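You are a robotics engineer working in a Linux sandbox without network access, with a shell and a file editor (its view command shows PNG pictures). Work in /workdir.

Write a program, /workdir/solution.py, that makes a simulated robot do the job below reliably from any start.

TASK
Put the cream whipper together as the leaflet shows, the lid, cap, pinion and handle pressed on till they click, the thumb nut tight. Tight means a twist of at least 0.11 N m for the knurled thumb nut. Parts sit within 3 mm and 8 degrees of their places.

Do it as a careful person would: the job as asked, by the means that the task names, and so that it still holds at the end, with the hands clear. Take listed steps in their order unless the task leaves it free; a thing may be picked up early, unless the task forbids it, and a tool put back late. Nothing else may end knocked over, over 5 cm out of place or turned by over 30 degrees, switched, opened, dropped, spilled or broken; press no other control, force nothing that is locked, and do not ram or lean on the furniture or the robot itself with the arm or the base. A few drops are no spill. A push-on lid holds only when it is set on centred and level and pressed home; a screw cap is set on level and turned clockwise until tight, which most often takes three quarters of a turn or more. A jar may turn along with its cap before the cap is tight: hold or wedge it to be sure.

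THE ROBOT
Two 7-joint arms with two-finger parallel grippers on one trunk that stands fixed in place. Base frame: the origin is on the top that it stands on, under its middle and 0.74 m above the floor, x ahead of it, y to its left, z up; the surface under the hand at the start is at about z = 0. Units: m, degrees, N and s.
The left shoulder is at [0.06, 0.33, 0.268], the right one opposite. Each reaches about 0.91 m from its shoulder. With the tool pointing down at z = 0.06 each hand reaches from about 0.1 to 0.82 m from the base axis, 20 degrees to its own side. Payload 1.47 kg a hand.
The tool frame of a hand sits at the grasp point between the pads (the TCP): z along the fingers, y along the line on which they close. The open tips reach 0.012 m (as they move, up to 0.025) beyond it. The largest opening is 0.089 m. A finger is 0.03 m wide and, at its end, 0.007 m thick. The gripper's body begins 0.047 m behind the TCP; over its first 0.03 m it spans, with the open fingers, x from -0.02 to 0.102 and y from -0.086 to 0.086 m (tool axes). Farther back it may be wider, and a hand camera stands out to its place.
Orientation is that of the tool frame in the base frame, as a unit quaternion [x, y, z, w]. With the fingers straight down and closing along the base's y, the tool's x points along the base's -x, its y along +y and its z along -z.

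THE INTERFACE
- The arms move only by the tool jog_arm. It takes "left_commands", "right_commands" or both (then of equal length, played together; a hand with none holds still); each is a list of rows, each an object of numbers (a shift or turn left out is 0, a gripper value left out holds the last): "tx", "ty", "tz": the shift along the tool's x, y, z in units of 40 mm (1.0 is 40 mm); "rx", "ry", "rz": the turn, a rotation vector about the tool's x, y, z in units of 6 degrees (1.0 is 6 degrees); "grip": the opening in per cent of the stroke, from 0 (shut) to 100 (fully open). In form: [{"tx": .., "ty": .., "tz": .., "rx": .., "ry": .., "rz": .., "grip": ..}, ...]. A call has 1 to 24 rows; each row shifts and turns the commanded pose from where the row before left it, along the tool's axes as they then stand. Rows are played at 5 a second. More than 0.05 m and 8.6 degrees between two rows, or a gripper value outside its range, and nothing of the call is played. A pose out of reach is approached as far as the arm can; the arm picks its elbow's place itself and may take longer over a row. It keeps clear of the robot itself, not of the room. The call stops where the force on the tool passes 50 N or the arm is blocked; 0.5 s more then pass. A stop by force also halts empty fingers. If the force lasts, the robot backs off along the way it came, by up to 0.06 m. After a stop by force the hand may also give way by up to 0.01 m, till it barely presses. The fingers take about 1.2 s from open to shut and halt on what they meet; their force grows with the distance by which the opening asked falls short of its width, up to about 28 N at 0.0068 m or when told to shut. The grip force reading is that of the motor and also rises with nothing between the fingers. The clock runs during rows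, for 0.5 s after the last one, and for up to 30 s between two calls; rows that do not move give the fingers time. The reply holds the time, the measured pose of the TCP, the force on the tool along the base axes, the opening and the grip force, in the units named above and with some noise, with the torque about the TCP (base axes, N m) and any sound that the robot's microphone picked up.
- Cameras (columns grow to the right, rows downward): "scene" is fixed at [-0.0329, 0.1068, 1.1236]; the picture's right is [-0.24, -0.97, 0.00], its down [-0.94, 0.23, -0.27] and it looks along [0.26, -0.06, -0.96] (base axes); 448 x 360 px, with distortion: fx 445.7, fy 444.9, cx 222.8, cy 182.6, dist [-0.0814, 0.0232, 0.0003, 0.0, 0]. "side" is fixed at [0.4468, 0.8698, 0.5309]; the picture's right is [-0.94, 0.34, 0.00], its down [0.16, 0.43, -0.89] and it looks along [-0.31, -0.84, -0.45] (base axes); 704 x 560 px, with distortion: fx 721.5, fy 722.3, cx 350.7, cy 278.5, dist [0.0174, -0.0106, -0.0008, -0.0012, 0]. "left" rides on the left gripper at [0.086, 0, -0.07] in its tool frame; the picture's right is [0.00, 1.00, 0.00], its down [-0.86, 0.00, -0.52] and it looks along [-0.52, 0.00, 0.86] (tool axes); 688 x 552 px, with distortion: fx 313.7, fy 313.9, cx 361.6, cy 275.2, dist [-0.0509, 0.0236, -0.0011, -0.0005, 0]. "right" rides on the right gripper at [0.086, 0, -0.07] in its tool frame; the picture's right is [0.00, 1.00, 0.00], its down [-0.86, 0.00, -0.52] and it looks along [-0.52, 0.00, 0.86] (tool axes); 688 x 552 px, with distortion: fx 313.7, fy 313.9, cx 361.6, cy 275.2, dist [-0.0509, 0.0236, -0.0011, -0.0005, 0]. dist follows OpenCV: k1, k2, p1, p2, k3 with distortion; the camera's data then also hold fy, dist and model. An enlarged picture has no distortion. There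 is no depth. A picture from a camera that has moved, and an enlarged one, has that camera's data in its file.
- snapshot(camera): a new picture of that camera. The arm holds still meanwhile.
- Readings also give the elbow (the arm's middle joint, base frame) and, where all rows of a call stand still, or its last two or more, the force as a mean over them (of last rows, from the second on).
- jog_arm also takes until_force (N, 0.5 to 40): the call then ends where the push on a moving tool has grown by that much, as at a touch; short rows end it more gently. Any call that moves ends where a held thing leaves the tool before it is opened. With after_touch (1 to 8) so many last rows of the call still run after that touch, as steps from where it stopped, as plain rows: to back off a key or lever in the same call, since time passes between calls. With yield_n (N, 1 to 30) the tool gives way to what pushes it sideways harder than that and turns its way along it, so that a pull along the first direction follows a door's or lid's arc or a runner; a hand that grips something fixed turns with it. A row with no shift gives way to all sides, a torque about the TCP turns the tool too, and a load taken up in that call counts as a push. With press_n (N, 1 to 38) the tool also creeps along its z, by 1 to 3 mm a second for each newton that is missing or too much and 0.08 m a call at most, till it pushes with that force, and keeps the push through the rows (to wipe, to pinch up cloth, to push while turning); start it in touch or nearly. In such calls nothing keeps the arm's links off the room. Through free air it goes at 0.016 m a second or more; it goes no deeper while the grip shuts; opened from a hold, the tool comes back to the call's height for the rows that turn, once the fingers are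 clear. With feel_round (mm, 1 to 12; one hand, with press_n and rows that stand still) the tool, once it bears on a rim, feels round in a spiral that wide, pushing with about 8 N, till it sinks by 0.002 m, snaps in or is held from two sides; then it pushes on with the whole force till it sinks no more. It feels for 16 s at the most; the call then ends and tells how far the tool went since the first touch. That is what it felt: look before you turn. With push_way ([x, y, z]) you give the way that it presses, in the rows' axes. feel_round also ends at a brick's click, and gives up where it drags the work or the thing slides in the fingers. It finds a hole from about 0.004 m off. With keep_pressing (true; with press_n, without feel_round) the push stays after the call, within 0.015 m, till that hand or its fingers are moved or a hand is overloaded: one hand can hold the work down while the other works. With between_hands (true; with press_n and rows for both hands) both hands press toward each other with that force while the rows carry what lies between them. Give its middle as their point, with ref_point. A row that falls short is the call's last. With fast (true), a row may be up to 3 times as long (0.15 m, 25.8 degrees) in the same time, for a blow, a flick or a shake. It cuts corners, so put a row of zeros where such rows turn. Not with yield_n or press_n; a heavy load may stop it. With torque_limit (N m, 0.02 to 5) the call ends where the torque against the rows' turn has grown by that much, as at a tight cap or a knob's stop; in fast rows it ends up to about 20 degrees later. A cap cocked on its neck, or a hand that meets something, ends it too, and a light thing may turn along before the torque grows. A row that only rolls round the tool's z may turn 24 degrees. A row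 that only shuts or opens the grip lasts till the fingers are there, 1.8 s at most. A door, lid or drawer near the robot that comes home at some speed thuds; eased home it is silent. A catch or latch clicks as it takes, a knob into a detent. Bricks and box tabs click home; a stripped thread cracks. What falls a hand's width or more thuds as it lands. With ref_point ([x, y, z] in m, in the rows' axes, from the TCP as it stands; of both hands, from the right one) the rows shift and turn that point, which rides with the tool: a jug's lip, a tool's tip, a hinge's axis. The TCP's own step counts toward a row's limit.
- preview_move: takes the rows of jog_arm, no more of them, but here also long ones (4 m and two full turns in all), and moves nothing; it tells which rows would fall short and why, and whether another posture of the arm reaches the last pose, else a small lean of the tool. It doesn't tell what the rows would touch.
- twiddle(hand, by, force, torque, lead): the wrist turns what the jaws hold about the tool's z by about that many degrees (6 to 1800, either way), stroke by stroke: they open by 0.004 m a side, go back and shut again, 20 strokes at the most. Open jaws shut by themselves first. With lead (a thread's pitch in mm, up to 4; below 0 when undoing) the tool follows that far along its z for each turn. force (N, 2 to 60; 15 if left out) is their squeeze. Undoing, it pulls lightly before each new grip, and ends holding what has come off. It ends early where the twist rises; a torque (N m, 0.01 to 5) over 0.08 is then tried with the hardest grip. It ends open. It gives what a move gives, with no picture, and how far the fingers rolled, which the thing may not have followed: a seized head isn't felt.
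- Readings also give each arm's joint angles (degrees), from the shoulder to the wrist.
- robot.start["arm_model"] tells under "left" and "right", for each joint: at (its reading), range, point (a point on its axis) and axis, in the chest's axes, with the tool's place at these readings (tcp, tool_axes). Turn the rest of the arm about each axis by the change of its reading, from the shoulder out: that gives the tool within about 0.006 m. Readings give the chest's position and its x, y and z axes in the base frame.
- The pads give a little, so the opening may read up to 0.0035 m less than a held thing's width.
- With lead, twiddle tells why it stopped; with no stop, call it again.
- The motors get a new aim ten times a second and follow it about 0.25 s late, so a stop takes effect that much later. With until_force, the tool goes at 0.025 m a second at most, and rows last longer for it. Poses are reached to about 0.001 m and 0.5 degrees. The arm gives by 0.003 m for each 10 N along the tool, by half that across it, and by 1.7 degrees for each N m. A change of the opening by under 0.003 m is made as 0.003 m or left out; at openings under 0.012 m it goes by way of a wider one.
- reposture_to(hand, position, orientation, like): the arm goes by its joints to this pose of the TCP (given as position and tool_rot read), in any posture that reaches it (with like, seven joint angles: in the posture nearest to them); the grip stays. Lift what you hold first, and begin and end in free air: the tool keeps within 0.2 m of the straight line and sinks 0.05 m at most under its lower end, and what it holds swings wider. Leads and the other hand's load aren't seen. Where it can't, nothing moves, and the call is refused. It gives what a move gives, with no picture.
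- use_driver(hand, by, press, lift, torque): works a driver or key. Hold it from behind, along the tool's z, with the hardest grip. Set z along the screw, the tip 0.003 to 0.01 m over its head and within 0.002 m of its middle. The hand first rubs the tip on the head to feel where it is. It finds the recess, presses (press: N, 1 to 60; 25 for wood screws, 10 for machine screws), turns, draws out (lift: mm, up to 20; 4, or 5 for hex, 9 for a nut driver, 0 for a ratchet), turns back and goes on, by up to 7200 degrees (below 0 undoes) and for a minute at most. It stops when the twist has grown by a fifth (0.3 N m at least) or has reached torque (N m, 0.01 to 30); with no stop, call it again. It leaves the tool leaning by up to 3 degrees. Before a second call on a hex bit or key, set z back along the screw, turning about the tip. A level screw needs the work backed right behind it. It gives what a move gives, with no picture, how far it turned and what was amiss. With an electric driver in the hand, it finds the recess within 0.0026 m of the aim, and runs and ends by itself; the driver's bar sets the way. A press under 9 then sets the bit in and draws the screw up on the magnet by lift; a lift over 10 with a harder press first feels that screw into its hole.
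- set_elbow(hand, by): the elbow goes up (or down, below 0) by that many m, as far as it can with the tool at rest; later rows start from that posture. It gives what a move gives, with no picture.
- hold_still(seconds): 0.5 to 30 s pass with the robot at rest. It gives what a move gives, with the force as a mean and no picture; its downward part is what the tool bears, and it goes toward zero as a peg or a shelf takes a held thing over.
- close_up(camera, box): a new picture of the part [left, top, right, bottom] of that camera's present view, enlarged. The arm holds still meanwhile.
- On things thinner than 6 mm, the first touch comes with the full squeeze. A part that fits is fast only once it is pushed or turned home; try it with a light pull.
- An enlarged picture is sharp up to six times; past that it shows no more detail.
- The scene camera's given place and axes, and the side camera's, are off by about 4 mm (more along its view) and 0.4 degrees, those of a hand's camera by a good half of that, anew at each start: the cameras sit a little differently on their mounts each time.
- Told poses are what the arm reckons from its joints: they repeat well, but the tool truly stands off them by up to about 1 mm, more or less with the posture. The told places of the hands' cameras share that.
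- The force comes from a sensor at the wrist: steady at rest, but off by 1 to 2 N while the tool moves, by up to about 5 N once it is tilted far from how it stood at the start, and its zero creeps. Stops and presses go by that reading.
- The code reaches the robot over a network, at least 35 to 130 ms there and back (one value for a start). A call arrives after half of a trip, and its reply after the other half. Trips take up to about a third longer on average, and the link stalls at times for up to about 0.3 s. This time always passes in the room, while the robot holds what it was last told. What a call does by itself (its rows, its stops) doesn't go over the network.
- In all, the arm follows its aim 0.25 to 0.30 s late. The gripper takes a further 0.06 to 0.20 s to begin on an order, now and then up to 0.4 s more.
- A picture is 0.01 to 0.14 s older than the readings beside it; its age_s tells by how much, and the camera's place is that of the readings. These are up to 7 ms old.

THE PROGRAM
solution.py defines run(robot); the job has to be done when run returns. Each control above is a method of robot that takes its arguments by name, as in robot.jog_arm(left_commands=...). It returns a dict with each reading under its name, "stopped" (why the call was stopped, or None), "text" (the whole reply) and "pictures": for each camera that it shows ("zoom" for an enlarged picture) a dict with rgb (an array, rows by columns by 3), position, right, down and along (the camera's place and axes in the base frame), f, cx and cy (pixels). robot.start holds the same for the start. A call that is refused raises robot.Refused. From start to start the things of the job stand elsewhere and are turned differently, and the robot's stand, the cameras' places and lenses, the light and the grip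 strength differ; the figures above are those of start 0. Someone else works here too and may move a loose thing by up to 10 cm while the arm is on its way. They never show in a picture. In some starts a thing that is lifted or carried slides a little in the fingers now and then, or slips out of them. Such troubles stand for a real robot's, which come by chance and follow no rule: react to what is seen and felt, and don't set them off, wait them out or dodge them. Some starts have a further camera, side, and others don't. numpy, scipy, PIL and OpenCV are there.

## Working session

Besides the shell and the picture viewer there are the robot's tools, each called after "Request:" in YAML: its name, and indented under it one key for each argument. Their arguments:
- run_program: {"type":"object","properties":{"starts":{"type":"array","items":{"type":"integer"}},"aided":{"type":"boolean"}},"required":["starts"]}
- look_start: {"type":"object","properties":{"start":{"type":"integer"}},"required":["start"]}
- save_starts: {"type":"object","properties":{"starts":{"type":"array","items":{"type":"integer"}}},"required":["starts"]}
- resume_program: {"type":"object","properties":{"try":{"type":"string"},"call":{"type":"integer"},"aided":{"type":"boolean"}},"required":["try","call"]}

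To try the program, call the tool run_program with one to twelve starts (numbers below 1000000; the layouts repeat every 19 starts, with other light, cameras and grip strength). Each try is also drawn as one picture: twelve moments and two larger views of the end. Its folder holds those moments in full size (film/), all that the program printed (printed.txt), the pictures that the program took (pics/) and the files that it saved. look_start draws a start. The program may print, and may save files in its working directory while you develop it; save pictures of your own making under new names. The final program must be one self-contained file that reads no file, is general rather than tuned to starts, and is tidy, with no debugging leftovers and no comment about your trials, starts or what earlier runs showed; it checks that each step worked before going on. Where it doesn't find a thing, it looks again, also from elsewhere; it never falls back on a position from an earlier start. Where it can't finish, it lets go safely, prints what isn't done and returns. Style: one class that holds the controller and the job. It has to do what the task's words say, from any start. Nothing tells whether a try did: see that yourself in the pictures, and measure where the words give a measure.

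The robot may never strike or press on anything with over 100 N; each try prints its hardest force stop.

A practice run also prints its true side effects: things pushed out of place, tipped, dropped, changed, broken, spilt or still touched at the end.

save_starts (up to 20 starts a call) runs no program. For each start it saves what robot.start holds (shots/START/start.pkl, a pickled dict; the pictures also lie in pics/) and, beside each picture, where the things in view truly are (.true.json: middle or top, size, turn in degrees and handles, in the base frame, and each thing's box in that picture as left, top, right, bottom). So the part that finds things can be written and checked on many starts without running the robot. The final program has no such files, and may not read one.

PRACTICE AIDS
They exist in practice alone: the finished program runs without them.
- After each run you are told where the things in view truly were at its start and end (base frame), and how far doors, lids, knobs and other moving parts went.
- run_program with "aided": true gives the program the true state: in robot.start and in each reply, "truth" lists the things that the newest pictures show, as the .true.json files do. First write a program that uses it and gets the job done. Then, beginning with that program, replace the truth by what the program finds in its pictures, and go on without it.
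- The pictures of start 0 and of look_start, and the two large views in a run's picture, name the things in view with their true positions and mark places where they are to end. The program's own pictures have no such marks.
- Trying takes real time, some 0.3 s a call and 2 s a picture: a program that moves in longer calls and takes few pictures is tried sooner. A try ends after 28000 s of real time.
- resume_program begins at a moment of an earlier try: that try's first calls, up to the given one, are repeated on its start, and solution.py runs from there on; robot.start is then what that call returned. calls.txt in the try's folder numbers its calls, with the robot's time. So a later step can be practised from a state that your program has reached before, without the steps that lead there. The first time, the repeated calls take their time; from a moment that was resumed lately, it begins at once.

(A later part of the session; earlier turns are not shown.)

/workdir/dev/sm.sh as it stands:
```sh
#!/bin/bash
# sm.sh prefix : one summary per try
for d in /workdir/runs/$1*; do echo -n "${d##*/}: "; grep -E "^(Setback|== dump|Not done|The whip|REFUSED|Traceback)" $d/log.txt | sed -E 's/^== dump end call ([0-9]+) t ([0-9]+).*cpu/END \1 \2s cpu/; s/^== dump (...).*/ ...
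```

```bash
cd /workdir; ls; ls runs | tail -20; wc -l src/*.py dev/tail.py; dev/sm.sh 025
```

```text
__pycache__
dev
pics
runs
shots
solution.py
src
start0
tab.py
v
022_start8
023_start8
024_start38
024_start39
024_start40
024_start41
024_start42
024_start43
025_start44
025_start45
025_start46
025_start47
025_start48
025_start49
025_start50
025_start51
025_start52
025_start53
025_start54
025_start55
  113 src/a_head.py
   28 src/a_init.py
  116 src/b_geom.py
  166 src/c_fit.py
  190 src/d_plan.py
  160 src/e_move.py
  165 src/f_find.py
  133 src/f_look.py
  152 src/g_grasp.py
  206 src/h_handle.py
  148 src/i_job.py
   73 dev/tail.py
 1650 total
025_start44: das rin lid cap pin spa whe !wheel is not in its place. 7x!wheel is not found. REF 4x!wheel is not found. Not done: wheel, nut, handle. END 990 1543s cpu 510 

025_start45: das rin !ring has slipped out of the fingers. lid cap pin 6xREF !left hand does not get the pinion to its place. !jar is not where it was. 8xREF !right hand does not get the pinion to its place. spa whe nut han 15xREF !left hand does not get the handle to its place. 6xREF !right hand does not get the handle to its place. 2xREF !jar is not where it was. 7xREF !jar is not where it was. 7xREF !handle does not stay put. 

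025_start46: das !dasher has slipped out of the fingers. 11x!dasher is not found. Not done: dasher, ring, lid, cap, pinion, spacer, wheel, nut, handle. END 816 1411s cpu 670 

025_start47: das rin lid cap pin spa whe !wheel is not in its place. 11x!wheel is not found. Not done: wheel, nut, handle. END 1024 1620s cpu 564 

025_start48: das rin lid cap pin 4xREF !right hand does not get the pinion to its place. !pinion has slipped out of the fingers. !jar is not where it was. !left hand does not get the pinion to its place. spa whe !fingers met something on their way to the wheel. !wheel lies badly. 2x!wheel has slipped out of the fingers. nut han 3xREF !jar is not where it was. 2xREF !right hand does not get the handle to its place. !handle has sli

025_start49: das rin !ring has slipped out of the fingers. 11x!ring is not found. Not done: ring, lid, cap, pinion, spacer, wheel, nut, handle. END 699 1031s cpu 310 

025_start50: das rin lid !lid has slipped out of the fingers. cap pin 3xREF spa whe !wheel is not in its place. 11x!wheel is not found. Not done: wheel, nut, handle. END 1044 1638s cpu 588 

025_start51: 11x!views of the left camera do not agree. das rin lid cap pin !jar is not where it was. 4xREF spa whe nut han 2x!handle does not go on. !jar is not where it was. 14xREF !jar is not where it was. 3xREF !jar is not where it was. 3xREF !jar is not where it was. 3xREF !handle is not in its place. 12xREF !jar is not where it was. 3xREF !right hand does not get the handle to its place. !handle is not in its place. 2x!hand

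025_start52: das rin lid cap pin spa whe nut !nut has slipped out of the fingers. han 2xREF The whipper is put together. END 462 881s cpu 176 

025_start53: das rin lid cap pin !jar is not where it was. 9xREF !pinion does not stay put. !jar is not where it was. 3xREF !right hand does not get the pinion to its place. spa whe !fingers missed the wheel. !wheel is not in its place. 10x!wheel is not found. Not done: wheel, nut, handle. END 1044 1609s cpu 517 

025_start54: das rin lid cap pin 3xREF !left hand does not get to a place for the pinion. 18xREF !left hand does not get to a place for the pinion. 18xREF !left hand does not get to a place for the pinion. 18xREF !left hand does not get to a place for the pinion. 18xREF !left hand does not get to a place for the pinion. 18xREF !left hand does not get to a place for the pinion. 18xREF !left hand does not get to a place for the pin

025_start55: das rin 2x!ring has slipped out of the fingers. lid cap !cap has slipped out of the fingers. pin 3xREF !left hand does not get the pinion to its place. !pinion is not where it was. !right hand does not get the pinion to its place. spa whe nut !nut has slipped out of the fingers. han 3xREF !left hand does not get the handle to its place. The whipper is put together. END 628 1167s cpu 253 
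```

```bash
cd /workdir; cat src/a_head.py src/a_init.py
```

```text
"""Assembles the cream whipper with two arms, guided by the hand cameras and the wrist force."""
import contextlib
import functools
import heapq
import itertools

import cv2
import numpy as np
from scipy.spatial.transform import Rotation


class Whipper:
    """Controller and job. Poses are 4 x 4 matrices; lengths are in m, those of the tables in mm."""

    class Setback(Exception):
        """A step did not work out; lost names a part that has to be looked for."""

        def __init__(self, what, lost=None):
            super().__init__(what)
            self.lost = lost

    # Shapes, each in its own frame with z up from its foot.
    # Turned pieces are (x, y, closed profile of (radius, z)).
    TURNED = {
        'jar': [(0, 0, ((0, 0), (58.2, 0), (58.2, 90.5), (55.2, 93.7), (48.2, 93.7), (48.2, 106.8),
                        (47.2, 107.8), (44.1, 107.8), (51.1, 4), (0, 4))),
                (0, 0, ((0, 6.3), (12.8, 6.8), (3, 6.8), (3, 23.3), (2, 24.3), (0, 24.3)))],
        'dasher': [(0, 0, ((0, 0), (9, 0), (9, 93), (7, 95), (4, 95), (4, 121.5), (2.5, 123), (0, 123)))],
        'ring': [(0, 0, ((48.8, 0), (57.2, 0), (57.2, 6.5), (50.3, 6.5), (48.8, 5)))],
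        'lid': [(0, 0, ((53, 0), (56, 0), (56, 13.5), (4.3, 13.5), (4.3, 6), (53, 6))),
                (-12, -36, ((0, 13.5), (9.5, 13.5), (9.5, 21.2), (0, 22))),
                (46, 0, ((0, 13.5), (3.9, 13.5), (3.9, 39.5), (2.9, 39.5), (2.9, 51.7), (2.1, 52.5), (0, 52.5)))],
        'cap': [(0, 0, ((0, 9), (9.7, 9), (9.7, 1.2), (11, 0), (13.45, 0), (13.45, 15), (11.4, 17), (0, 17)))],
        'pinion': [(0, 0, ((0, 9), (4.1, 9), (4.1, 1.3), (5.4, 0), (9.8, 0), (9.8, 16), (7.5, 16), (7.5, 27),
                           (6.5, 28), (0, 28)))],
        'spacer': [(0, 0, ((4.3, 1), (5.3, 0), (9.5, 0), (9.5, 9), (5.3, 9), (4.3, 8)))],
        'wheel': [(0, 0, ((4.3, 0), (20, 0), (34.6, 6), (9.5, 6), (9.5, 16), (4.3, 16))),
                  (27, 0, ((0, 6), (3, 6), (3, 22), (2, 23), (0, 23)))],
        'nut': [(0, 0, ((3.25, 0), (7, 0), (7, 3.8), (12.55, 3.8), (12.55, 15), (3.25, 15)))],
        'handle': [(0, 0, ((0, 9), (3.2, 9), (3.2, 1.2), (4.4, 0), (7.5, 0), (7.5, 18), (10.2, 36), (9.3, 46.6),
                           (7.9, 48.7), (3.8, 50.6), (0, 51)))],
        'bowl': [(0, 0, ((0, 0), (70, 0), (116, 79), (110, 79), (0, 60)))],
    }
    # Blocks are (middle, half sizes, radius of their edges).
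    BLOCKS = {
        'dasher': [((0, 0, 28), (38, 2.5, 28), 2.2), ((0, 0, 28), (2.5, 38, 28), 2.2)],
        'lid': [((-39, 7, 34.2), (7, 18.8, 20.6), 5)],
    }
    CLEAR = ('jar',)
    # The turn after which a part that is not round looks the same again.
    PERIODS = {'dasher': 90, 'lid': 360, 'wheel': 360}

    # The leans (degrees) at which a part comes to rest, the likeliest first, if it doesn't just stand.
    RESTS = {'cap': (0, 90, 180), 'pinion': (90, 0, 180), 'spacer': (0, 90), 'nut': (0, 90, 180), 'handle': (86, 0)}
    # A thing's patch as seen from above (height, inner and outer radius) and its colour against the
    # table's: the ranges of log brightness, of red over green and of yellow over blue.
    LOOKS = {
        'jar': ((40, 0, 50), (-.6, .6), (-.2, -.028), (-.06, .13)),
        'lid': ((13, 0, 54), (-1.5, 1), (.28, 1.4), (.12, .85)),
        'ring': ((5, 50, 56), (-.8, .6), (.3, .8), (.3, .9)),
        'wheel': ((6, 0, 32), (-1, .7), (-.55, -.08), (.03, .26)),
        'dasher': ((38, 0, 26), (-1.1, .7), (.09, .33), (.2, .66)),
        'handle': ((9, 0, 10), (-1, .5), (.2, .5), (.3, .8)),
        'pinion': ((10, 0, 10), (-1.3, 1.2), (0, .38), (.25, 1.3)),
        'nut': ((12, 0, 11), (-1.3, 1.3), (-.06, .38), (.2, 1.3)),
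        'cap': ((14, 0, 12), (.25, 1.5), (-.08, .12), (-.08, .25)),
        'spacer': ((6, 0, 8), (-3, -.2), (-.1, .12), (-.1, .14)),
        'bowl': ((70, 0, 100), (-.6, 1), (-.03, .16), (.16, .7)),
    }
    SMALL = ('handle', 'pinion', 'nut', 'cap', 'spacer')

    # The leaflet's steps: what a part goes on, where its foot ends there, and how far it slides on.
    STEPS = {
        'dasher': ('jar', (0, 0, 9), 15.3),
        'ring': ('jar', (0, 0, 94.2), 14),
        'lid': ('jar', (0, 0, 102.4), 19.5),
        'cap': ('lid', (-12, -36, 13.5), 9),
        'pinion': ('lid', (0, 0, 14.5), 15.2),
        'spacer': ('lid', (46, 0, 13.5), 39),
        'wheel': ('lid', (46, 0, 23.3), 29.2),
        'nut': ('lid', (46, 0, 40.5), 12),
        'handle': ('wheel', (27, 0, 6.5), 16.5),
    }
    CLICKS = ('lid', 'cap', 'pinion', 'handle')
    # Where a pin stands out of a part: the height of the face to press on, and the fingers' opening.
    SHOULDERS = {'lid': (13.5, 16), 'spacer': (9, 12), 'wheel': (16, 12)}
    # The upright line on which the pads close (x, y, from z, to z), and the part's width there.
    GRIPS = {
        'dasher': (0, 0, 74, 93, 18),
        'ring': (52, 0, 3, 6.5, 10.4),
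        'lid': (-39, 7, 27, 50, 14),
        'cap': (0, 0, 4, 15, 27),
        'pinion': (0, 0, 4, 16, 19.6),
        'spacer': (0, 0, 2, 9, 19),
        'wheel': (0, 0, 8, 16, 19),
        'nut': (0, 0, 7, 15, 25),
        'handle': (0, 0, 30, 44, 20),
    }
    # Where that line is no axis of symmetry: the ways that the camera's side may face on the part.
    FACINGS = {'ring': (90, -90), 'lid': (90, -90), 'wheel': (0, 180, 30, -30, 150, -150)}

    # The places (x, y) that the survey looks down at, and the way that the camera faces there.
    VIEWS = ((.38, .34, 0), (.35, .05, 0), (.35, -.1, 0), (.38, -.34, 0), (.15, .15, 180), (.15, -.15, 180),
             (.25, .5, 90), (.25, -.5, -90), (.42, -.15, 90), (.42, .15, -90))

    HANDS = ('left', 'right')
    THREAD = .007
    PITCH = 1.0
    TWIST = .14
    TRIES = 12
    STROKE = .089
    CELL = .002
    DETAIL = 6500

    def __init__(self, robot):
        self.robot = robot
        self.state = dict(robot.start)
        self.arms, self.lenses, self.mounts, self.corrections, self.aims = {}, {}, {}, {}, {}
        for hand in self.HANDS:
            arm = {key: np.array(value, float) for key, value in robot.start['arm_model'][hand].items()}
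            arm['point'] += robot.start['chest position']
            arm['tool'] = self.pose(robot.start[hand + '_position'])
            arm['tool'][:3, :3] = Rotation.from_matrix(arm['tool_axes'].T).as_matrix()
            pic = robot.start['pictures'][hand]
            self.arms[hand], self.aims[hand] = arm, arm['tool']
            self.lenses[hand] = {key: pic[key] for key in ('f', 'fy', 'cx', 'cy', 'dist', 'rgb')}
            self.mounts[hand] = np.linalg.inv(arm['tool']) @ self.camera_pose(pic)
            self.corrections[hand] = np.eye(4)
        self.parts = {}      # name: pose of each part that stands by itself or is built in
        self.scores = {}     # name: how well a loose thing matched when it was found
        self.built = []
        self.placed = None   # the part that is on its pin, but not yet known to be home
        self.held = None     # (hand, name, pose in the tool frame)
        self.active = None   # the hand that is not parked
        self.grasp = None    # (hand, pose in the tool frame) as last planned
        self.barred = []     # the grasps that have failed on the present part
        self.misses = 0      # how often the present part has not gone on
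        self.fast = False    # whether the present part has clicked or is tight
        self.scenery = {}    # name: points that the hands keep clear of
        self.skins = {name: self.skin(name) for name in self.TURNED}
        self.cells = np.stack(np.meshgrid(np.arange(-.1, .75, self.CELL), np.arange(-.64, .68, self.CELL), [0]), -1)[:, :, 0]
```

```bash
cd /workdir; cat src/b_geom.py src/c_fit.py
```

```text
    # ------------------------------------------------------------------ geometry

    @staticmethod
    def pose(place=(0, 0, 0), yaw=0.0, pitch=0.0):
        """The pose at a place, pitched about its y and then turned about the vertical (degrees)."""
        T = np.eye(4)
        T[:3, :3] = Rotation.from_euler('ZY', [yaw, pitch], degrees=True).as_matrix()
        T[:3, 3] = place
        return T

    @staticmethod
    def put(T, points):
        return np.asarray(points) @ T[:3, :3].T + T[:3, 3]

    @staticmethod
    def shifted(T, by):
        T = T.copy()
        T[:3, 3] += by
        return T

    @staticmethod
    def yaw(T):
        return np.degrees(np.arctan2(-T[0, 1], T[1, 1]))

    @staticmethod
    def lean(T):
        return np.degrees(np.arccos(np.clip(T[2, 2], -1, 1)))

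    @staticmethod
    def unit(v):
        return v / np.maximum(np.linalg.norm(v, axis=-1, keepdims=True), 1e-12)

    @staticmethod
    def box_gap(points, middle, half):
        d = np.abs(points - middle) - half
        return np.linalg.norm(np.maximum(d, 0), axis=-1) + np.minimum(d.max(axis=-1), 0)

    @staticmethod
    def tip(opening):
        """How far the fingertips reach beyond the TCP."""
        return np.interp(opening, [0, .01, .02, .03, .05, .07, .089],
                         [.0245, .0252, .0254, .025, .0232, .019, .0125])

    def hand_boxes(self, opening):
        """The gripper as boxes (middles, half sizes) in the tool frame."""
        w, t = opening * 500, self.tip(opening) * 1000
        spans = [(-30, 34, -53, 53, -147, -42), (-58, -30, -18, 18, -116, -70),
                 (68, 112, -16, 16, -98, -56), (34, 75, -6, 6, -126, -80),
                 (-40, 40, -42, 42, -270, -147)]
        for x, y0, y1, z0, z1 in [(15.5, w, w + 7, t - 12, t), (15.5, w, w + 15, t - 48, t - 12),
                                  (13, w + 3, w + 28, t - 62, t - 40),
                                  (8, w + 10, 55 + .75 * w, -85, t - 56)]:
            spans += [(-x, x, y0, y1, z0, z1), (-x, x, -y1, -y0, z0, z1)]
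        spans = np.array(spans).reshape(-1, 3, 2) / 1000
        return spans.mean(2), np.diff(spans, axis=2)[..., 0] / 2

    @staticmethod
    @functools.lru_cache(None)
    def section(profile):
        """The inside of a profile as a mask, by tenths of a mm of radius and height."""
        corners = np.array(profile) * 10
        corners[corners[:, 0] == 0, 0] = -9
        mask = np.zeros(corners.max(0).astype(int)[::-1] + 4, np.uint8)
        cv2.fillPoly(mask, [(corners * 16).round().astype(np.int32)], 1, shift=4)
        mask[0] = 0
        return cv2.erode(mask, np.ones((5, 5))).T > 0

    def inside(self, name, points):
        """Which points (mm, in the part's frame) lie within the opaque body of a part."""
        hit = np.zeros(points.shape[:-1], bool)
        for x, y, profile in self.TURNED[name][name in self.CLEAR:]:
            mask = self.section(profile)
            at = np.hypot(points[..., 0] - x, points[..., 1] - y), points[..., 2]
            hit |= mask[tuple(np.clip(v * 10 + .5, 0, n - 1).astype(int) for v, n in zip(at, mask.shape))]
        for middle, half, edge in self.BLOCKS.get(name, ()):
            hit |= self.box_gap(points, middle, np.subtract(half, edge)) < edge - .15
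        return hit

    def contours(self, name, eye, step):
        """Points and tangents (mm, part's frame) of the creases and silhouettes seen from eye."""
        points, tangents = [], []

        def line(a, b):
            n = int(np.linalg.norm(b - a) / step)
            if n > 1:
                points.append(a + np.outer((np.arange(n) + .5) / n, b - a))
                tangents.append(np.tile(self.unit(b - a), (n, 1)))

        for x, y, profile in self.TURNED[name]:
            o = np.array(profile, float)
            ways = self.unit(o - np.roll(o, 1, 0))
            for (r, z), before, after in zip(o, ways, np.roll(ways, -1, 0)):
                a = np.linspace(0, 2 * np.pi, int(max(16, 6.3 * r / step)), endpoint=False)
                out = (eye[0] - x) * np.cos(a) + (eye[1] - y) * np.sin(a) - r
                facing = [out * dz - (eye[2] - z) * dr > 0 for dr, dz in (before, after)]
                a = a[((before @ after < .85) | (facing[0] != facing[1])) & (r > 0)]
                points.append(np.c_[x + r * np.cos(a), y + r * np.sin(a), z + 0 * a])
                tangents.append(np.c_[-np.sin(a), np.cos(a), 0 * a])
            bearing, reach = np.arctan2(eye[1] - y, eye[0] - x), np.hypot(eye[0] - x, eye[1] - y)
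            for (r0, z0), (r1, z1) in zip(o, o[1:]):
                grazing = (r0 + (r1 - r0) * (eye[2] - z0) / max(z1 - z0, 1e-6)) / reach
                if z1 > z0 and abs(grazing) < 1:
                    for a in bearing + np.arccos(grazing) * np.array([1, -1]):
                        line(*(np.array([x + r * np.cos(a), y + r * np.sin(a), z])
                               for r, z in ((r0, z0), (r1, z1))))
        for middle, half, edge in self.BLOCKS.get(name, ()):
            core = np.subtract(half, edge)
            for axis in np.eye(3):
                for signs in np.unique(np.array(list(np.ndindex(2, 2, 2))) * 2 * (1 - axis) - (1 - axis), axis=0):
                    at = middle + signs * core
                    out = self.unit(np.cross(axis, eye - at))
                    out *= np.sign(out @ signs)
                    if (out * signs >= 0).all():
                        line(at + out * edge - axis * core, at + out * edge + axis * core)
        return np.vstack(points), np.vstack(tangents)

    # ------------------------------------------------------------------ measuring parts in pictures

    @staticmethod
    def project(pic, points):
        """Pixels and depths of base-frame points."""
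        local = (np.asarray(points) - pic['eye'][:3, 3]) @ pic['eye'][:3, :3]
        depth = local[..., 2]
        x, y = (local[..., i] / np.maximum(depth, 1e-3) for i in (0, 1))
        k1, k2, p1, p2 = pic.get('dist', np.zeros(4))[:4]
        rr = np.minimum(x * x + y * y, 3)
        gain = 1 + k1 * rr + k2 * rr * rr
        u = x * gain + 2 * p1 * x * y + p2 * (rr + 2 * x * x)
        v = y * gain + 2 * p2 * x * y + p1 * (rr + 2 * y * y)
        return np.stack([pic['f'] * u + pic['cx'], pic.get('fy', pic['f']) * v + pic['cy']], -1), depth

    @staticmethod
    def sample(image, pixels):
        flat = pixels.reshape(-1, 2).astype(np.float32)
        flat = np.vstack([flat, np.zeros((-len(flat) % 1000, 2), np.float32)]).reshape(-1, 1000, 2)
        values = cv2.remap(image, flat, None, cv2.INTER_LINEAR).reshape(flat.size // 2, -1)
        return values[:pixels.size // 2].reshape(pixels.shape[:-1] + (-1,))

    @staticmethod
    def gradients(pic, blur):
        """Per pixel: edge energy, and its two components by doubled edge angle."""
        if blur not in pic:
            tones = np.log(pic['rgb'].astype(np.float32) + 25)
            grey = tones.mean(2, keepdims=True)
            tones = cv2.GaussianBlur(grey + 1.5 * (tones - grey), (0, 0), blur)
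            gx, gy = (cv2.Sobel(tones, cv2.CV_32F, *d) * (blur / 8) for d in ((1, 0), (0, 1)))
            xx, yy, xy = (gx * gx).mean(2), (gy * gy).mean(2), (gx * gy).mean(2)
            pic[blur] = np.dstack([xx + yy, xx - yy, 2 * xy])
        return pic[blur]

    def hidden(self, pic, points, things):
        """Which points the picture can't show, for its border, the gripper or the given parts."""
        pixels, depth = self.project(pic, points)
        size = np.array(pic['rgb'].shape[1::-1])
        lost = (depth < .02) | (pixels < 6).any(-1) | (pixels > size - 7).any(-1)
        if 'tool' in pic:
            back = np.linalg.inv(pic['tool'])
            eye = self.put(back, pic['eye'][:3, 3])
            way = self.put(back, points) - eye
            way[np.abs(way) < 1e-9] = 1e-9
            middles, halves = self.hand_boxes(pic['opening'])
            for i in [0, *range(5, len(middles))]:
                a, b = (middles[i] - halves[i] - eye) / way, (middles[i] + halves[i] - eye) / way
                lost |= np.minimum(a, b).max(1) < np.minimum(np.maximum(a, b).min(1), 1)
        ways = self.unit(pic['eye'][:3, 3] - points)
        along = np.r_[.4, .8, 1.4, 2, 3, 4, 6, 8, np.arange(10, 60, 3), np.arange(60, 130, 5)] / 1000
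        for name, T in things:
            aside = np.linalg.norm(np.cross(self.middle(name, T) - points, ways), axis=1)
            near = ~lost & (aside < np.hypot(self.radius(name), self.height(name) / 2))
            rays = points[near, None] + ways[near, None] * along[:, None]
            lost[near] = self.inside(name, self.put(np.linalg.inv(T), rays) * 1000).any(1)
        return lost

    def outline(self, pic, things, others, count=450):
        """The visible edge points and tangents of parts that belong together, in the base frame."""
        view = 300 * max(self.project(pic, self.middle(*things[0]))[1], .05) / pic['f']
        reach = min(view, max(self.radius(name) for name, _ in things))
        points, tangents = [], []
        for name, T in things:
            eye = self.put(np.linalg.inv(T), pic['eye'][:3, 3]) * 1000
            p, t = self.contours(name, eye, max(.4, reach * 18000 / count))
            points.append(self.put(T, p / 1000))
            tangents.append(t @ T[:3, :3].T)
        points, tangents = np.vstack(points), np.vstack(tangents)
        seen = ~self.hidden(pic, points, [*things, *others])
        return points[seen], tangents[seen]

    def radius(self, name):
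        sizes = [r + np.hypot(x, y) for x, y, profile in self.TURNED[name] for r, _ in profile]
        return max(sizes + [max(half[:2]) for _, half, _ in self.BLOCKS.get(name, ())]) / 1000

    def height(self, name):
        tops = [z for *_, profile in self.TURNED[name] for _, z in profile]
        return max(tops + [m[2] + half[2] for m, half, _ in self.BLOCKS.get(name, ())]) / 1000

    def middle(self, name, T):
        return self.put(T, [0, 0, self.height(name) / 2])

    def in_picture(self, pic, points, tangents):
        """Pixels of edge points and the edges' normals there."""
        pixels = self.project(pic, points)[0]
        way = self.unit(self.project(pic, points + tangents * 1e-4)[0] - pixels)
        return pixels, way[..., ::-1] * [1, -1]

    def agreement(self, pic, pixels, normals, blur):
        """How well the picture's edges run along the given ones: 1 at best, 0 by chance."""
        g = self.sample(self.gradients(pic, blur), pixels)
        nx, ny = normals[..., 0], normals[..., 1]
        return (g[..., 1] * (nx * nx - ny * ny) + g[..., 2] * 2 * nx * ny) / (g[..., 0] + .02 ** 2)

    def search(self, pic, things, others, span, turns, axes):
        """The few shifts (within span, along two axes) and turns in their plane that match best."""
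        centre = self.middle(*things[0])
        per_m = pic['f'] / max(self.project(pic, centre)[1], .03)
        apart = np.ptp(turns[:2])
        blur = float(np.clip(round(per_m * max(span / 14, self.radius(things[0][0]) * apart / 300)), 1.5, 5))
        stride = 1.2 * blur / per_m
        steps = np.arange(-(span // stride), span // stride + 1) * stride
        shifts = np.stack(np.meshgrid(steps, steps), -1) @ axes
        peaks = []
        for turn in turns:
            move = self.pose(centre)
            move[:3, :3] = Rotation.from_rotvec(np.radians(turn) * np.cross(*axes)).as_matrix()
            move = move @ self.pose(-centre)
            points, tangents = self.outline(pic, [(n, move @ T) for n, T in things], others, 200)
            if len(points) > 15:
                normals = self.in_picture(pic, points, tangents)[1]
                pixels = self.project(pic, points + shifts[:, :, None])[0]
                scores = np.float32(self.agreement(pic, pixels, normals, blur).mean(-1))
                top = scores >= cv2.dilate(scores, np.ones((3, 3)))
                peaks += [(score, shift, turn, move) for score, shift in zip(scores[top], shifts[top])]
        found = []
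        for _, shift, turn, move in sorted(peaks, key=lambda peak: -peak[0])[:40]:
            if all(np.linalg.norm(shift - s) > 1.9 * stride or abs(turn - t) > 1.5 * apart for s, t, _ in found):
                found.append((shift, turn, self.shifted(move, shift)))
        return [move for *_, move in found]

    def edge_offsets(self, pic, pixels, normals, reach):
        """For each edge point: how far off the picture's edge lies (px), and how clear it is."""
        steps = np.arange(-reach - 1, reach + 1.1, .5)
        g = self.sample(self.gradients(pic, 1.5 if reach > 4 else 1.0),
                        pixels[:, None] + normals[:, None] * steps[:, None])
        nx, ny = normals[:, :1], normals[:, 1:]
        across = np.sqrt(np.maximum(g[..., 1] * (nx * nx - ny * ny) + g[..., 2] * 2 * nx * ny, 0))
        left, here, right = across[:, :-2], across[:, 1:-1], across[:, 2:]
        clear = here ** 2 / (g[:, 1:-1, 0] + .015 ** 2) * (here > left) * (here >= right)
        clear *= here > .25 * across.max(1, keepdims=True)
        i = np.arange(len(g)), (clear * here ** .3 * np.exp(-(steps[1:-1] / reach) ** 2)).argmax(1)
        bend = np.minimum(left[i] - 2 * here[i] + right[i], -1e-9)
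        return steps[1:-1][i[1]] + np.clip(.25 * (left[i] - right[i]) / bend, -.5, .5), clear[i]

    def refine(self, pic, things, others, slack, frame):
        """Fits the edges of parts that move as one. slack is the likely error of the given pose of
        the first: mm along and degrees about the frame's axes. Gives that pose and the share of
        the edges that was found."""
        name, T = things[0]
        prior = T
        riders = [(n, np.linalg.inv(T) @ own) for n, own in things]
        slack = np.maximum(np.r_[np.array(slack[:3]) / 1000, np.radians(slack[3:])], 1e-7)
        for reach in (9, 7, 5, 4, 3, 3):
            points, tangents = self.outline(pic, [(n, T @ own) for n, own in riders], others)
            if len(points) < 20:
                return T, 0.0
            pixels, normals = self.in_picture(pic, points, tangents)
            offsets, clear = self.edge_offsets(pic, pixels, normals, reach)
            centre = self.middle(name, T)
            nudges = [*frame.T, *(np.cross(axis, points - centre) for axis in frame.T)]
            slopes = np.stack([((self.project(pic, points + 1e-5 * d)[0] - pixels) * normals).sum(1)
                               for d in nudges], 1) / 1e-5 * slack
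            drift = np.r_[(centre - self.middle(name, prior)) @ frame,
                          Rotation.from_matrix(T[:3, :3] @ prior[:3, :3].T).as_rotvec() @ frame] / slack
            step = np.zeros(6)
            for _ in range(4):
                miss = offsets - slopes @ step
                weights = clear / (1 + (miss / (reach / 3)) ** 2) ** 2 * 60 / len(points)
                step = np.linalg.solve(slopes.T * weights @ slopes + np.eye(6),
                                       slopes.T * weights @ offsets - drift)
            move = self.pose(centre + frame @ (step * slack)[:3])
            move[:3, :3] = Rotation.from_rotvec(frame @ (step * slack)[3:]).as_matrix()
            T = move @ self.pose(-centre) @ T
        return T, float((clear * (np.abs(miss) < 2)).mean())
```

```bash
cd /workdir; cat src/d_plan.py src/e_move.py
```

```text
    # ------------------------------------------------------------------ reach and clearance

    def skin(self, name):
        """Points spread over a part's surface, in its own frame."""
        points = []
        for x, y, profile in self.TURNED[name]:
            o = np.array(profile, float)
            for a, b in zip(o, o[1:]):
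                for r, z in np.linspace(a, b, int(np.linalg.norm(b - a) / 6) + 2):
                    turn = np.linspace(0, 2 * np.pi, int(r * 1.1) + 4, endpoint=False)
                    points.append(np.c_[x + r * np.cos(turn), y + r * np.sin(turn), z + 0 * turn])
        for middle, half, _ in self.BLOCKS.get(name, ()):
            grid = np.meshgrid(*(np.linspace(-h, h, int(h / 3) + 2) for h in half))
            points.append(np.stack(grid, -1).reshape(-1, 3) + middle)
        return np.unique(np.vstack(points).round(1), axis=0) / 1000

    def obstacles(self, skip=()):
        """Balls (x, y, z, radius) over all that stands on the table, the robot's fixed parts too."""
        balls = [(x, y, .097, .018) for x in np.arange(-.1, .07, .02) for y in (-.015, .015)]
        balls += [(-.005 - .26 * z, 0, .11 + z, .026) for z in np.arange(0, .7, .025)]
        balls += [(0, 0, .02, .06)]
        for arm in self.arms.values():
            x, y = arm['point'][0, :2]
            balls += [(x, y, z, .05) for z in np.arange(.03, .22, .03)]
            balls += [(x + .057 * np.cos(a), y + .057 * np.sin(a), .004, .008) for a in np.arange(0, 6.3, .2)]
            balls += [(x - .075, y, .035, .035)]
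        points = [self.put(T, self.skins[name]) for name, T in self.parts.items() if name not in skip]
        return np.vstack([balls, *self.scenery.values(), *(np.c_[p, np.zeros(len(p))] for p in points)])

    def idle_arm(self, hand):
        """Balls over the room that the robot keeps free round a parked arm."""
        x, y = self.arms[hand]['point'][0, :2]
        return [(x, y, z, r) for z, r in ((.05, .08), (.15, .09), (.27, .135), (.38, .1), (.48, .09), (.57, .09))]

    def hand_gap(self, T, opening, balls):
        """The gripper's clearance at a pose; its body counts 6 mm bigger than it is."""
        middles, halves = self.hand_boxes(opening)
        padding = np.where(np.isin(np.arange(len(middles)), (5, 6, 7, 8)), 0, .006)
        floor = self.put(T, middles)[:, 2] - halves @ np.abs(T[2, :3]) - padding
        gap = (floor + (padding == 0) * .02).min()
        local = (balls[:, :3] - T[:3, 3]) @ T[:3, :3]
        near = self.box_gap(local, (.027, 0, -.122), (.085, .09, .148)) < balls[:, 3] + .025
        if near.any():
            gaps = self.box_gap(local[near, None], middles, halves) - padding - balls[near, 3:]
            gap = min(gap, gaps.min())
        return min(gap, .02)

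    def load_gap(self, name, T, balls):
        """The clearance of a carried part, taken as a cylinder."""
        local = (balls[:, :3] - T[:3, 3]) @ T[:3, :3]
        half = self.height(name) / 2
        d = np.c_[np.hypot(local[:, 0], local[:, 1]) - self.radius(name), np.abs(local[:, 2] - half) - half]
        return (np.linalg.norm(np.maximum(d, 0), axis=1) - balls[:, 3]).min()

    def chain(self, hand, q):
        """Joint places, joint axes and tool poses for rows of joint angles."""
        arm = self.arms[hand]
        R, t = np.tile(np.eye(3), (len(q), 1, 1)), np.zeros((len(q), 3))
        places, axes = [], []
        for point, axis, turn in zip(arm['point'], self.unit(arm['axis']), np.radians(q - arm['at']).T):
            places.append(R @ point + t)
            axes.append(R @ axis)
            R = R @ Rotation.from_rotvec(turn[:, None] * axis).as_matrix()
            t = places[-1] - R @ point
        T = np.tile(np.eye(4), (len(q), 1, 1))
        T[:, :3, :3], T[:, :3, 3] = R, t
        return np.stack(places, 1), np.stack(axes, 1), T @ arm['tool']

    def joint_room(self, hand, q):
        low, high = self.arms[hand]['range'].T
        return np.minimum(q - low, high - q)

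    def solve(self, hand, q, targets, rounds, free=None):
        """Joint angles near q that reach the targets, and which of them do. Unless the free joints
        are given, those near their limits are spared."""
        for _ in range(rounds):
            places, axes, T = self.chain(hand, q)
            turn = Rotation.from_matrix(targets[..., :3, :3] @ T[:, :3, :3].transpose(0, 2, 1)).as_rotvec()
            miss = np.c_[targets[..., :3, 3] - T[:, :3, 3], .2 * turn]
            ease = np.clip(self.joint_room(hand, q) / 25, .15, 1) if free is None else np.tile(free, (len(q), 1))
            J = np.concatenate([np.cross(axes, T[:, None, :3, 3] - places), .2 * axes], 2) * ease[..., None]
            step = J @ np.linalg.solve(J.transpose(0, 2, 1) @ J + 3e-5 * np.eye(6), miss[..., None])
            step = np.degrees(step[..., 0]) * ease
            q = q + step * np.minimum(1, 25 / (np.abs(step).max(1, keepdims=True) + 1e-9))
        return q, np.linalg.norm(miss, axis=1) < .001

    def arm_balls(self, hand, q):
        """Balls over the shoulder (0-2), upper arm (3-5), elbow (6-7), forearm (8-11) and wrist."""
        places, axes, T = self.chain(hand, q)
        shoulder, top, elbow, wrist = (places[:, i] for i in (1, 2, 3, 5))
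        back = axes[:, 4] * np.sign(((elbow - wrist) * axes[:, 4]).sum(1, keepdims=True))
        centres = ([shoulder + k * axes[:, 1] for k in (-.045, 0, .045)]
                   + [shoulder + k * (top - shoulder) for k in (.25, .5, .75)]
                   + [elbow + k * axes[:, 3] for k in (-.035, .035)]
                   + [wrist + k * back for k in (.28, .21, .14, .07)]
                   + [wrist + k * axes[:, 5] for k in (-.025, .025)] + [T[:, :3, 3] - .22 * T[:, :3, 2]])
        return np.stack(centres, 1), np.array([.055] * 8 + [.045] * 7), T

    def arm_gap(self, hand, q, opening, balls):
        """For rows of joint angles: the clearance of the arm from itself and from the balls."""
        centres, radii, T = self.arm_balls(hand, q)
        apart = np.linalg.norm(centres[:, 10:, None] - centres[:, None, :5], axis=-1)
        gaps = [(apart - radii[10:, None] - radii[:5]).min((1, 2))]
        local = (centres[:, :11] - T[:, None, :3, 3]) @ T[:, :3, :3]
        gaps.append((self.box_gap(local[:, :, None], *self.hand_boxes(opening)) - radii[:11, None]).min((1, 2)))
        moving = centres[:, 5:]
        gaps.append((moving[..., 2] - radii[5:] - .02).min(1))
        balls = balls[balls[:, 2] + balls[:, 3] > moving[..., 2].min() - .09]
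        balls = np.vstack([balls[balls[:, 3] > 0], balls[balls[:, 3] == 0][::9] + [0, 0, 0, .015]])
        if len(balls):
            squares = (moving ** 2).sum(-1)[..., None] + (balls[:, :3] ** 2).sum(1) - 2 * moving @ balls[:, :3].T
            gaps.append((np.sqrt(np.abs(squares)) - radii[5:, None] - balls[:, 3]).min((1, 2)))
        return np.min(gaps, 0)

    def postures(self, hand, path, opening, balls):
        """The best joint angles at the path's first pose from which the arm can follow all of it,
        with their cost; None if there are none."""
        arm, end = self.arms[hand], path[-1]
        if np.linalg.norm(end[:3, 3] - .2 * end[:3, 2] - arm['point'][1]) > .85:
            return None
        sign = arm['axis'][0, 2]
        wrist = end[:3, 3] - .2 * end[:3, 2] - arm['point'][0]
        bearing = np.degrees(np.arctan2(wrist[1], wrist[0]))
        seeds = np.array([(bearing - .9 * swivel, -25, swivel, 130, roll, -70 if roll else 70, 0)
                          for swivel in (0, 15, -15, 35, -35, 60, -60, 90, -90) for roll in (0, 150, -150)], float)
        seeds[:, 0:5:2] *= sign
        R = self.chain(hand, seeds)[2][:, :3, :3].transpose(0, 2, 1) @ end[:3, :3]
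        seeds[:, 6] = -sign * np.degrees(np.arctan2(R[:, 1, 0] - R[:, 0, 1], R[:, 0, 0] + R[:, 1, 1]))
        seeds[:, 6] *= -sign * np.sign(arm['axis'][6] @ arm['tool'][:3, 2])
        q, fine = self.solve(hand, seeds, end, 18, np.array([1, 1, 0, 1, 1, 1, 1]))
        q[:, 0::2] = (q[:, 0::2] + 180) % 360 - 180
        cost = np.abs(q[:, 2]) / 100 + np.abs(q[:, 4]) / 150
        room, gap = np.full(len(q), 25.0), np.full(len(q), .03)
        for T in path[::-1]:
            q, reached = self.solve(hand, q, T, 5)
            room = np.min([room, self.joint_room(hand, q).min(1), q[:, 3] - 25], 0)
            fine &= reached & (room > 3)
            if not fine.any():
                return None
            q, cost, room, gap, fine = (a[fine] for a in (q, cost, room, gap, fine))
            gap = np.minimum(gap, self.arm_gap(hand, q, opening, balls))
            fine = gap > 0
        cost = np.where(fine, cost + (25 - room) / 25 + (.03 - gap) * 40, np.inf)
        return (q[cost.argmin()], cost.min()) if fine.any() else None

    def way_in(self, T, back):
        """The poses from travelling height down to T, by way of a hovering one that is back from it."""
        rise = max(self.travel_height() - T[2, 3] - back[2], 0)
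        return ([self.shifted(T, back + np.array([0, 0, k * rise])) for k in (1, .5)]
                + [self.shifted(T, k * np.array(back)) for k in (1, .6, .3, 0)])

    def travel_height(self):
        tallest = max([.13] + [T[2, 3] + self.height(name) for name, T in self.parts.items()])
        hang = .03
        if self.held:
            hang = max(hang, self.put(self.held[2], self.skins[self.held[1]])[:, 2].max())
        return tallest + hang + .05

    def ranked(self, options, balls):
        """Yields those options that are clear and in reach, the best first. An option is a dict
        with hand, tool, opening, back (from there to where it hovers) and cost."""
        waiting = [(o['cost'], i, 0, o) for i, o in enumerate(options)]
        heapq.heapify(waiting)
        around = {hand: np.vstack([balls, self.idle_arm(self.other(hand))]) for hand in self.HANDS}
        while waiting:
            cost, i, stage, o = heapq.heappop(waiting)
            balls = around[o['hand']]
            if stage == 0:
                o['path'] = self.way_in(o['tool'], o['back'])
                gap = .02
                for T in o['path'][::-1]:
                    gap = min(gap, self.hand_gap(T, o['opening'], balls))
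                    if 'load' in o:
                        gap = min(gap, self.load_gap(o['load'][0], T @ o['load'][1], balls))
                    if gap < .001:
                        break
                else:
                    heapq.heappush(waiting, (cost + max(.012 - gap, 0) * 120, i, 1, o))
            elif stage == 1:
                found = self.postures(o['hand'], o['path'], o['opening'], balls)
                if found:
                    o['joints'] = found[0]
                    heapq.heappush(waiting, (cost + found[1], i, 2, o))
            else:
                yield dict(o, cost=cost)

    def tool_pose(self, place, yaw, tilt=0.0):
        """The tool with its camera side toward yaw, leaning away from that side by tilt degrees."""
        return self.pose(place, yaw, -tilt) @ np.diag([1.0, -1, -1, 1])

    # ------------------------------------------------------------------ moving

    def call(self, control, **arguments):
        reply = getattr(self.robot, control)(**arguments)
        self.state.update(reply)
        self.fast |= any(sound in (reply.get('heard') or '') for sound in ('snap', 'click'))
        if self.held and self.opening(self.held[0]) < self.width(self.held[1]) - .005:
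            hand, name, _ = self.held
            self.parts[name], self.held, self.aims[hand] = self.where(name), None, self.tool(hand)
            raise self.Setback(f'the {name} has slipped out of the fingers', name)
        return reply

    def tool(self, hand):
        T = self.pose(self.state[hand + '_position'])
        T[:3, :3] = Rotation.from_quat(self.state[hand + '_tool_rot']).as_matrix()
        return T

    def opening(self, hand):
        return self.state[hand + '_grip_width']

    def apart(self, A, B):
        """The distance and the angle between two poses."""
        turn = Rotation.from_matrix(A[:3, :3].T @ B[:3, :3]).magnitude()
        return np.linalg.norm(A[:3, 3] - B[:3, 3]), np.degrees(turn)

    def rows(self, A, B, step, turn=8.0):
        """The rows of a straight move from A to B."""
        way, angle = self.apart(A, B)
        count = int(max(way / step, angle / turn)) + 1
        spin = Rotation.from_matrix(A[:3, :3].T @ B[:3, :3]).as_rotvec() / count
        shift = (B[:3, 3] - A[:3, 3]) @ A[:3, :3] / count
        return [dict(zip(('tx', 'ty', 'tz', 'rx', 'ry', 'rz'),
                         np.r_[Rotation.from_rotvec(-i * spin).apply(shift) / .04, np.degrees(spin) / 6].tolist()))
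                for i in range(count)]

    def jog(self, hand, rows, **options):
        for i in range(0, len(rows), 24):
            reply = self.call('jog_arm', **{hand + '_commands': rows[i:i + 24]}, **options)
            if reply['stopped']:
                break
        return reply

    def move(self, hand, T, step=.035, **options):
        """Goes straight to T; tells whether it got there."""
        reply = self.jog(hand, self.rows(self.aims[hand], T, step), **options)
        way, angle = self.apart(self.tool(hand), T)
        there = not reply['stopped'] and way < .004 and angle < 2
        self.aims[hand] = T if there else self.tool(hand)
        return there

    def grip(self, hand, opening):
        return self.jog(hand, [{'grip': float(np.clip(opening / self.STROKE * 100, 0, 100))}])

    def in_reach(self, hand, path):
        poses = [self.aims[hand], *path]
        rows = [self.rows(A, B, 9, 999)[0] for A, B in zip(poses, poses[1:])]
        return 'short' not in self.call('preview_move', **{hand + '_commands': rows})['text']

    def swing_is_clear(self, hand, start, end, balls):
        """Whether the hand and its load clear everything while the joints go from start to end."""
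        steps = int(np.abs(end - start).max() / 5) + 3
        for T in self.chain(hand, np.linspace(start, end, steps))[2]:
            if self.hand_gap(T, self.opening(hand), balls[balls[:, 3] < .018]) < .012:
                return False
            if self.held and self.held[0] == hand and self.load_gap(self.held[1], T @ self.held[2], balls) < .012:
                return False
        return True

    def swing(self, hand, T, joints):
        """Rises, goes by the joints to a posture over T, and comes down to T."""
        balls, here = self.obstacles(), self.aims[hand]
        now = np.array([self.state[hand + '_joint angles']])
        for level in self.travel_height() + np.array([0, .05, .1, .16, .22]):
            over = [self.shifted(P, (0, 0, max(level - P[2, 3], 0))) for P in (here, T)]
            start, end = self.solve(hand, np.vstack([now, joints]), np.array(over), 8)[0]
            if self.swing_is_clear(hand, start, end, balls):
                break
        if over[0][2, 3] > here[2, 3] + .003:
            self.move(hand, over[0])
        try:
            reply = self.call('reposture_to', hand=hand, position=over[1][:3, 3].tolist(), like=end.tolist(),
                              orientation=Rotation.from_matrix(over[1][:3, :3]).as_quat().tolist())
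        except self.robot.Refused:
            return False
        there = not reply['stopped'] and self.apart(self.tool(hand), over[1])[0] < .004
        self.aims[hand] = over[1] if there else self.tool(hand)
        return there and (over[1][2, 3] < T[2, 3] + .003 or self.move(hand, T))

    def roomier(self, T):
        """The pose shifted away from the robot, toward the middle of the table."""
        way = np.array([.33, .6 * T[1, 3], T[2, 3]]) - T[:3, 3]
        return self.shifted(T, self.unit(way) * min(np.linalg.norm(way), .14))

    def travel(self, hand, T, joints):
        """Goes to T; where an end of the way is too cramped for a swing, that bit is done straight."""
        if self.swing(hand, T, joints):
            return True
        self.move(hand, self.roomier(self.aims[hand]))
        return self.swing(hand, T, joints) or self.swing(hand, self.roomier(T), joints) and self.move(hand, T)

    def park(self, hand):
        """Takes an arm out to its own side."""
        joints = np.array([-75.0, -5, 0, 105, 0, 85, 0])
        T = self.chain(hand, joints[None])[2][0]
        if self.apart(self.tool(hand), T)[0] > .02 and not self.travel(hand, T, joints):
            raise self.Setback(f'the {hand} arm does not get out of the way')

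    def approach(self, options, balls=None):
        """Takes a hand to the hovering pose of the best option that the arm can really follow."""
        balls = self.obstacles() if balls is None else balls
        tried = []
        for o in self.ranked(options, balls):
            hand = o['hand']
            alike = [other for other in tried if other['hand'] == hand]
            if len(alike) > 5 or any(d < .02 and a < 25 for d, a in (self.apart(o['tool'], t['tool']) for t in alike)):
                continue
            tried.append(o)
            self.park(self.other(hand))
            self.active = hand
            if self.travel(hand, o['path'][0], o['joints']) and self.in_reach(hand, o['path'][2::3]):
                if not (self.held and self.held[0] == hand) and abs(self.opening(hand) - o['opening']) > .002:
                    self.grip(hand, o['opening'])
                if self.move(hand, o['path'][2]):
                    return o
        return None

    def other(self, hand):
        return self.HANDS[hand == 'left']

    # ------------------------------------------------------------------ pictures

    def camera_pose(self, pic):
        T = self.pose(pic['position'])
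        T[:3, :3] = Rotation.from_matrix(np.c_[pic['right'], pic['down'], pic['along']]).as_matrix()
        return T

    def prepared(self, camera, pic):
        """The picture with its camera's corrected pose and, of a hand's camera, the tool's pose."""
        pic = dict(pic, eye=self.camera_pose(pic))
        if camera in self.HANDS:
            pic.update(tool=pic['eye'] @ np.linalg.inv(self.mounts[camera]), opening=self.opening(camera),
                       eye=pic['eye'] @ self.corrections[camera])
        return pic

    def snapshot(self, camera):
        return self.prepared(camera, self.call('snapshot', camera=camera)['pictures'][camera])

    def close_up(self, hand, things, margin):
        """An enlarged picture of the given parts with a margin round them."""
        lens = dict(self.lenses[hand], eye=self.tool(hand) @ self.mounts[hand] @ self.corrections[hand])
        pixels, depth = self.project(lens, np.vstack([self.put(T, self.skins[name]) for name, T in things]))
        size = np.array(lens['rgb'].shape[1::-1])
        pad = (margin * lens['f'] / np.maximum(depth, .05))[:, None]
        low, high = np.clip((pixels - pad).min(0), 0, size), np.clip((pixels + pad).max(0), 0, size)
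        finest = lens['f'] / max(depth.mean(), .05) / self.DETAIL
        half = size / 2 * np.clip(max(*((high - low) / size), finest), 1 / 5.5, .98)
        centre = np.clip((low + high) / 2, half, size - half)
        box = np.r_[centre - half, centre + half].round().astype(int).tolist()
        return self.prepared(hand, self.call('close_up', camera=hand, box=box)['pictures']['zoom'])
```

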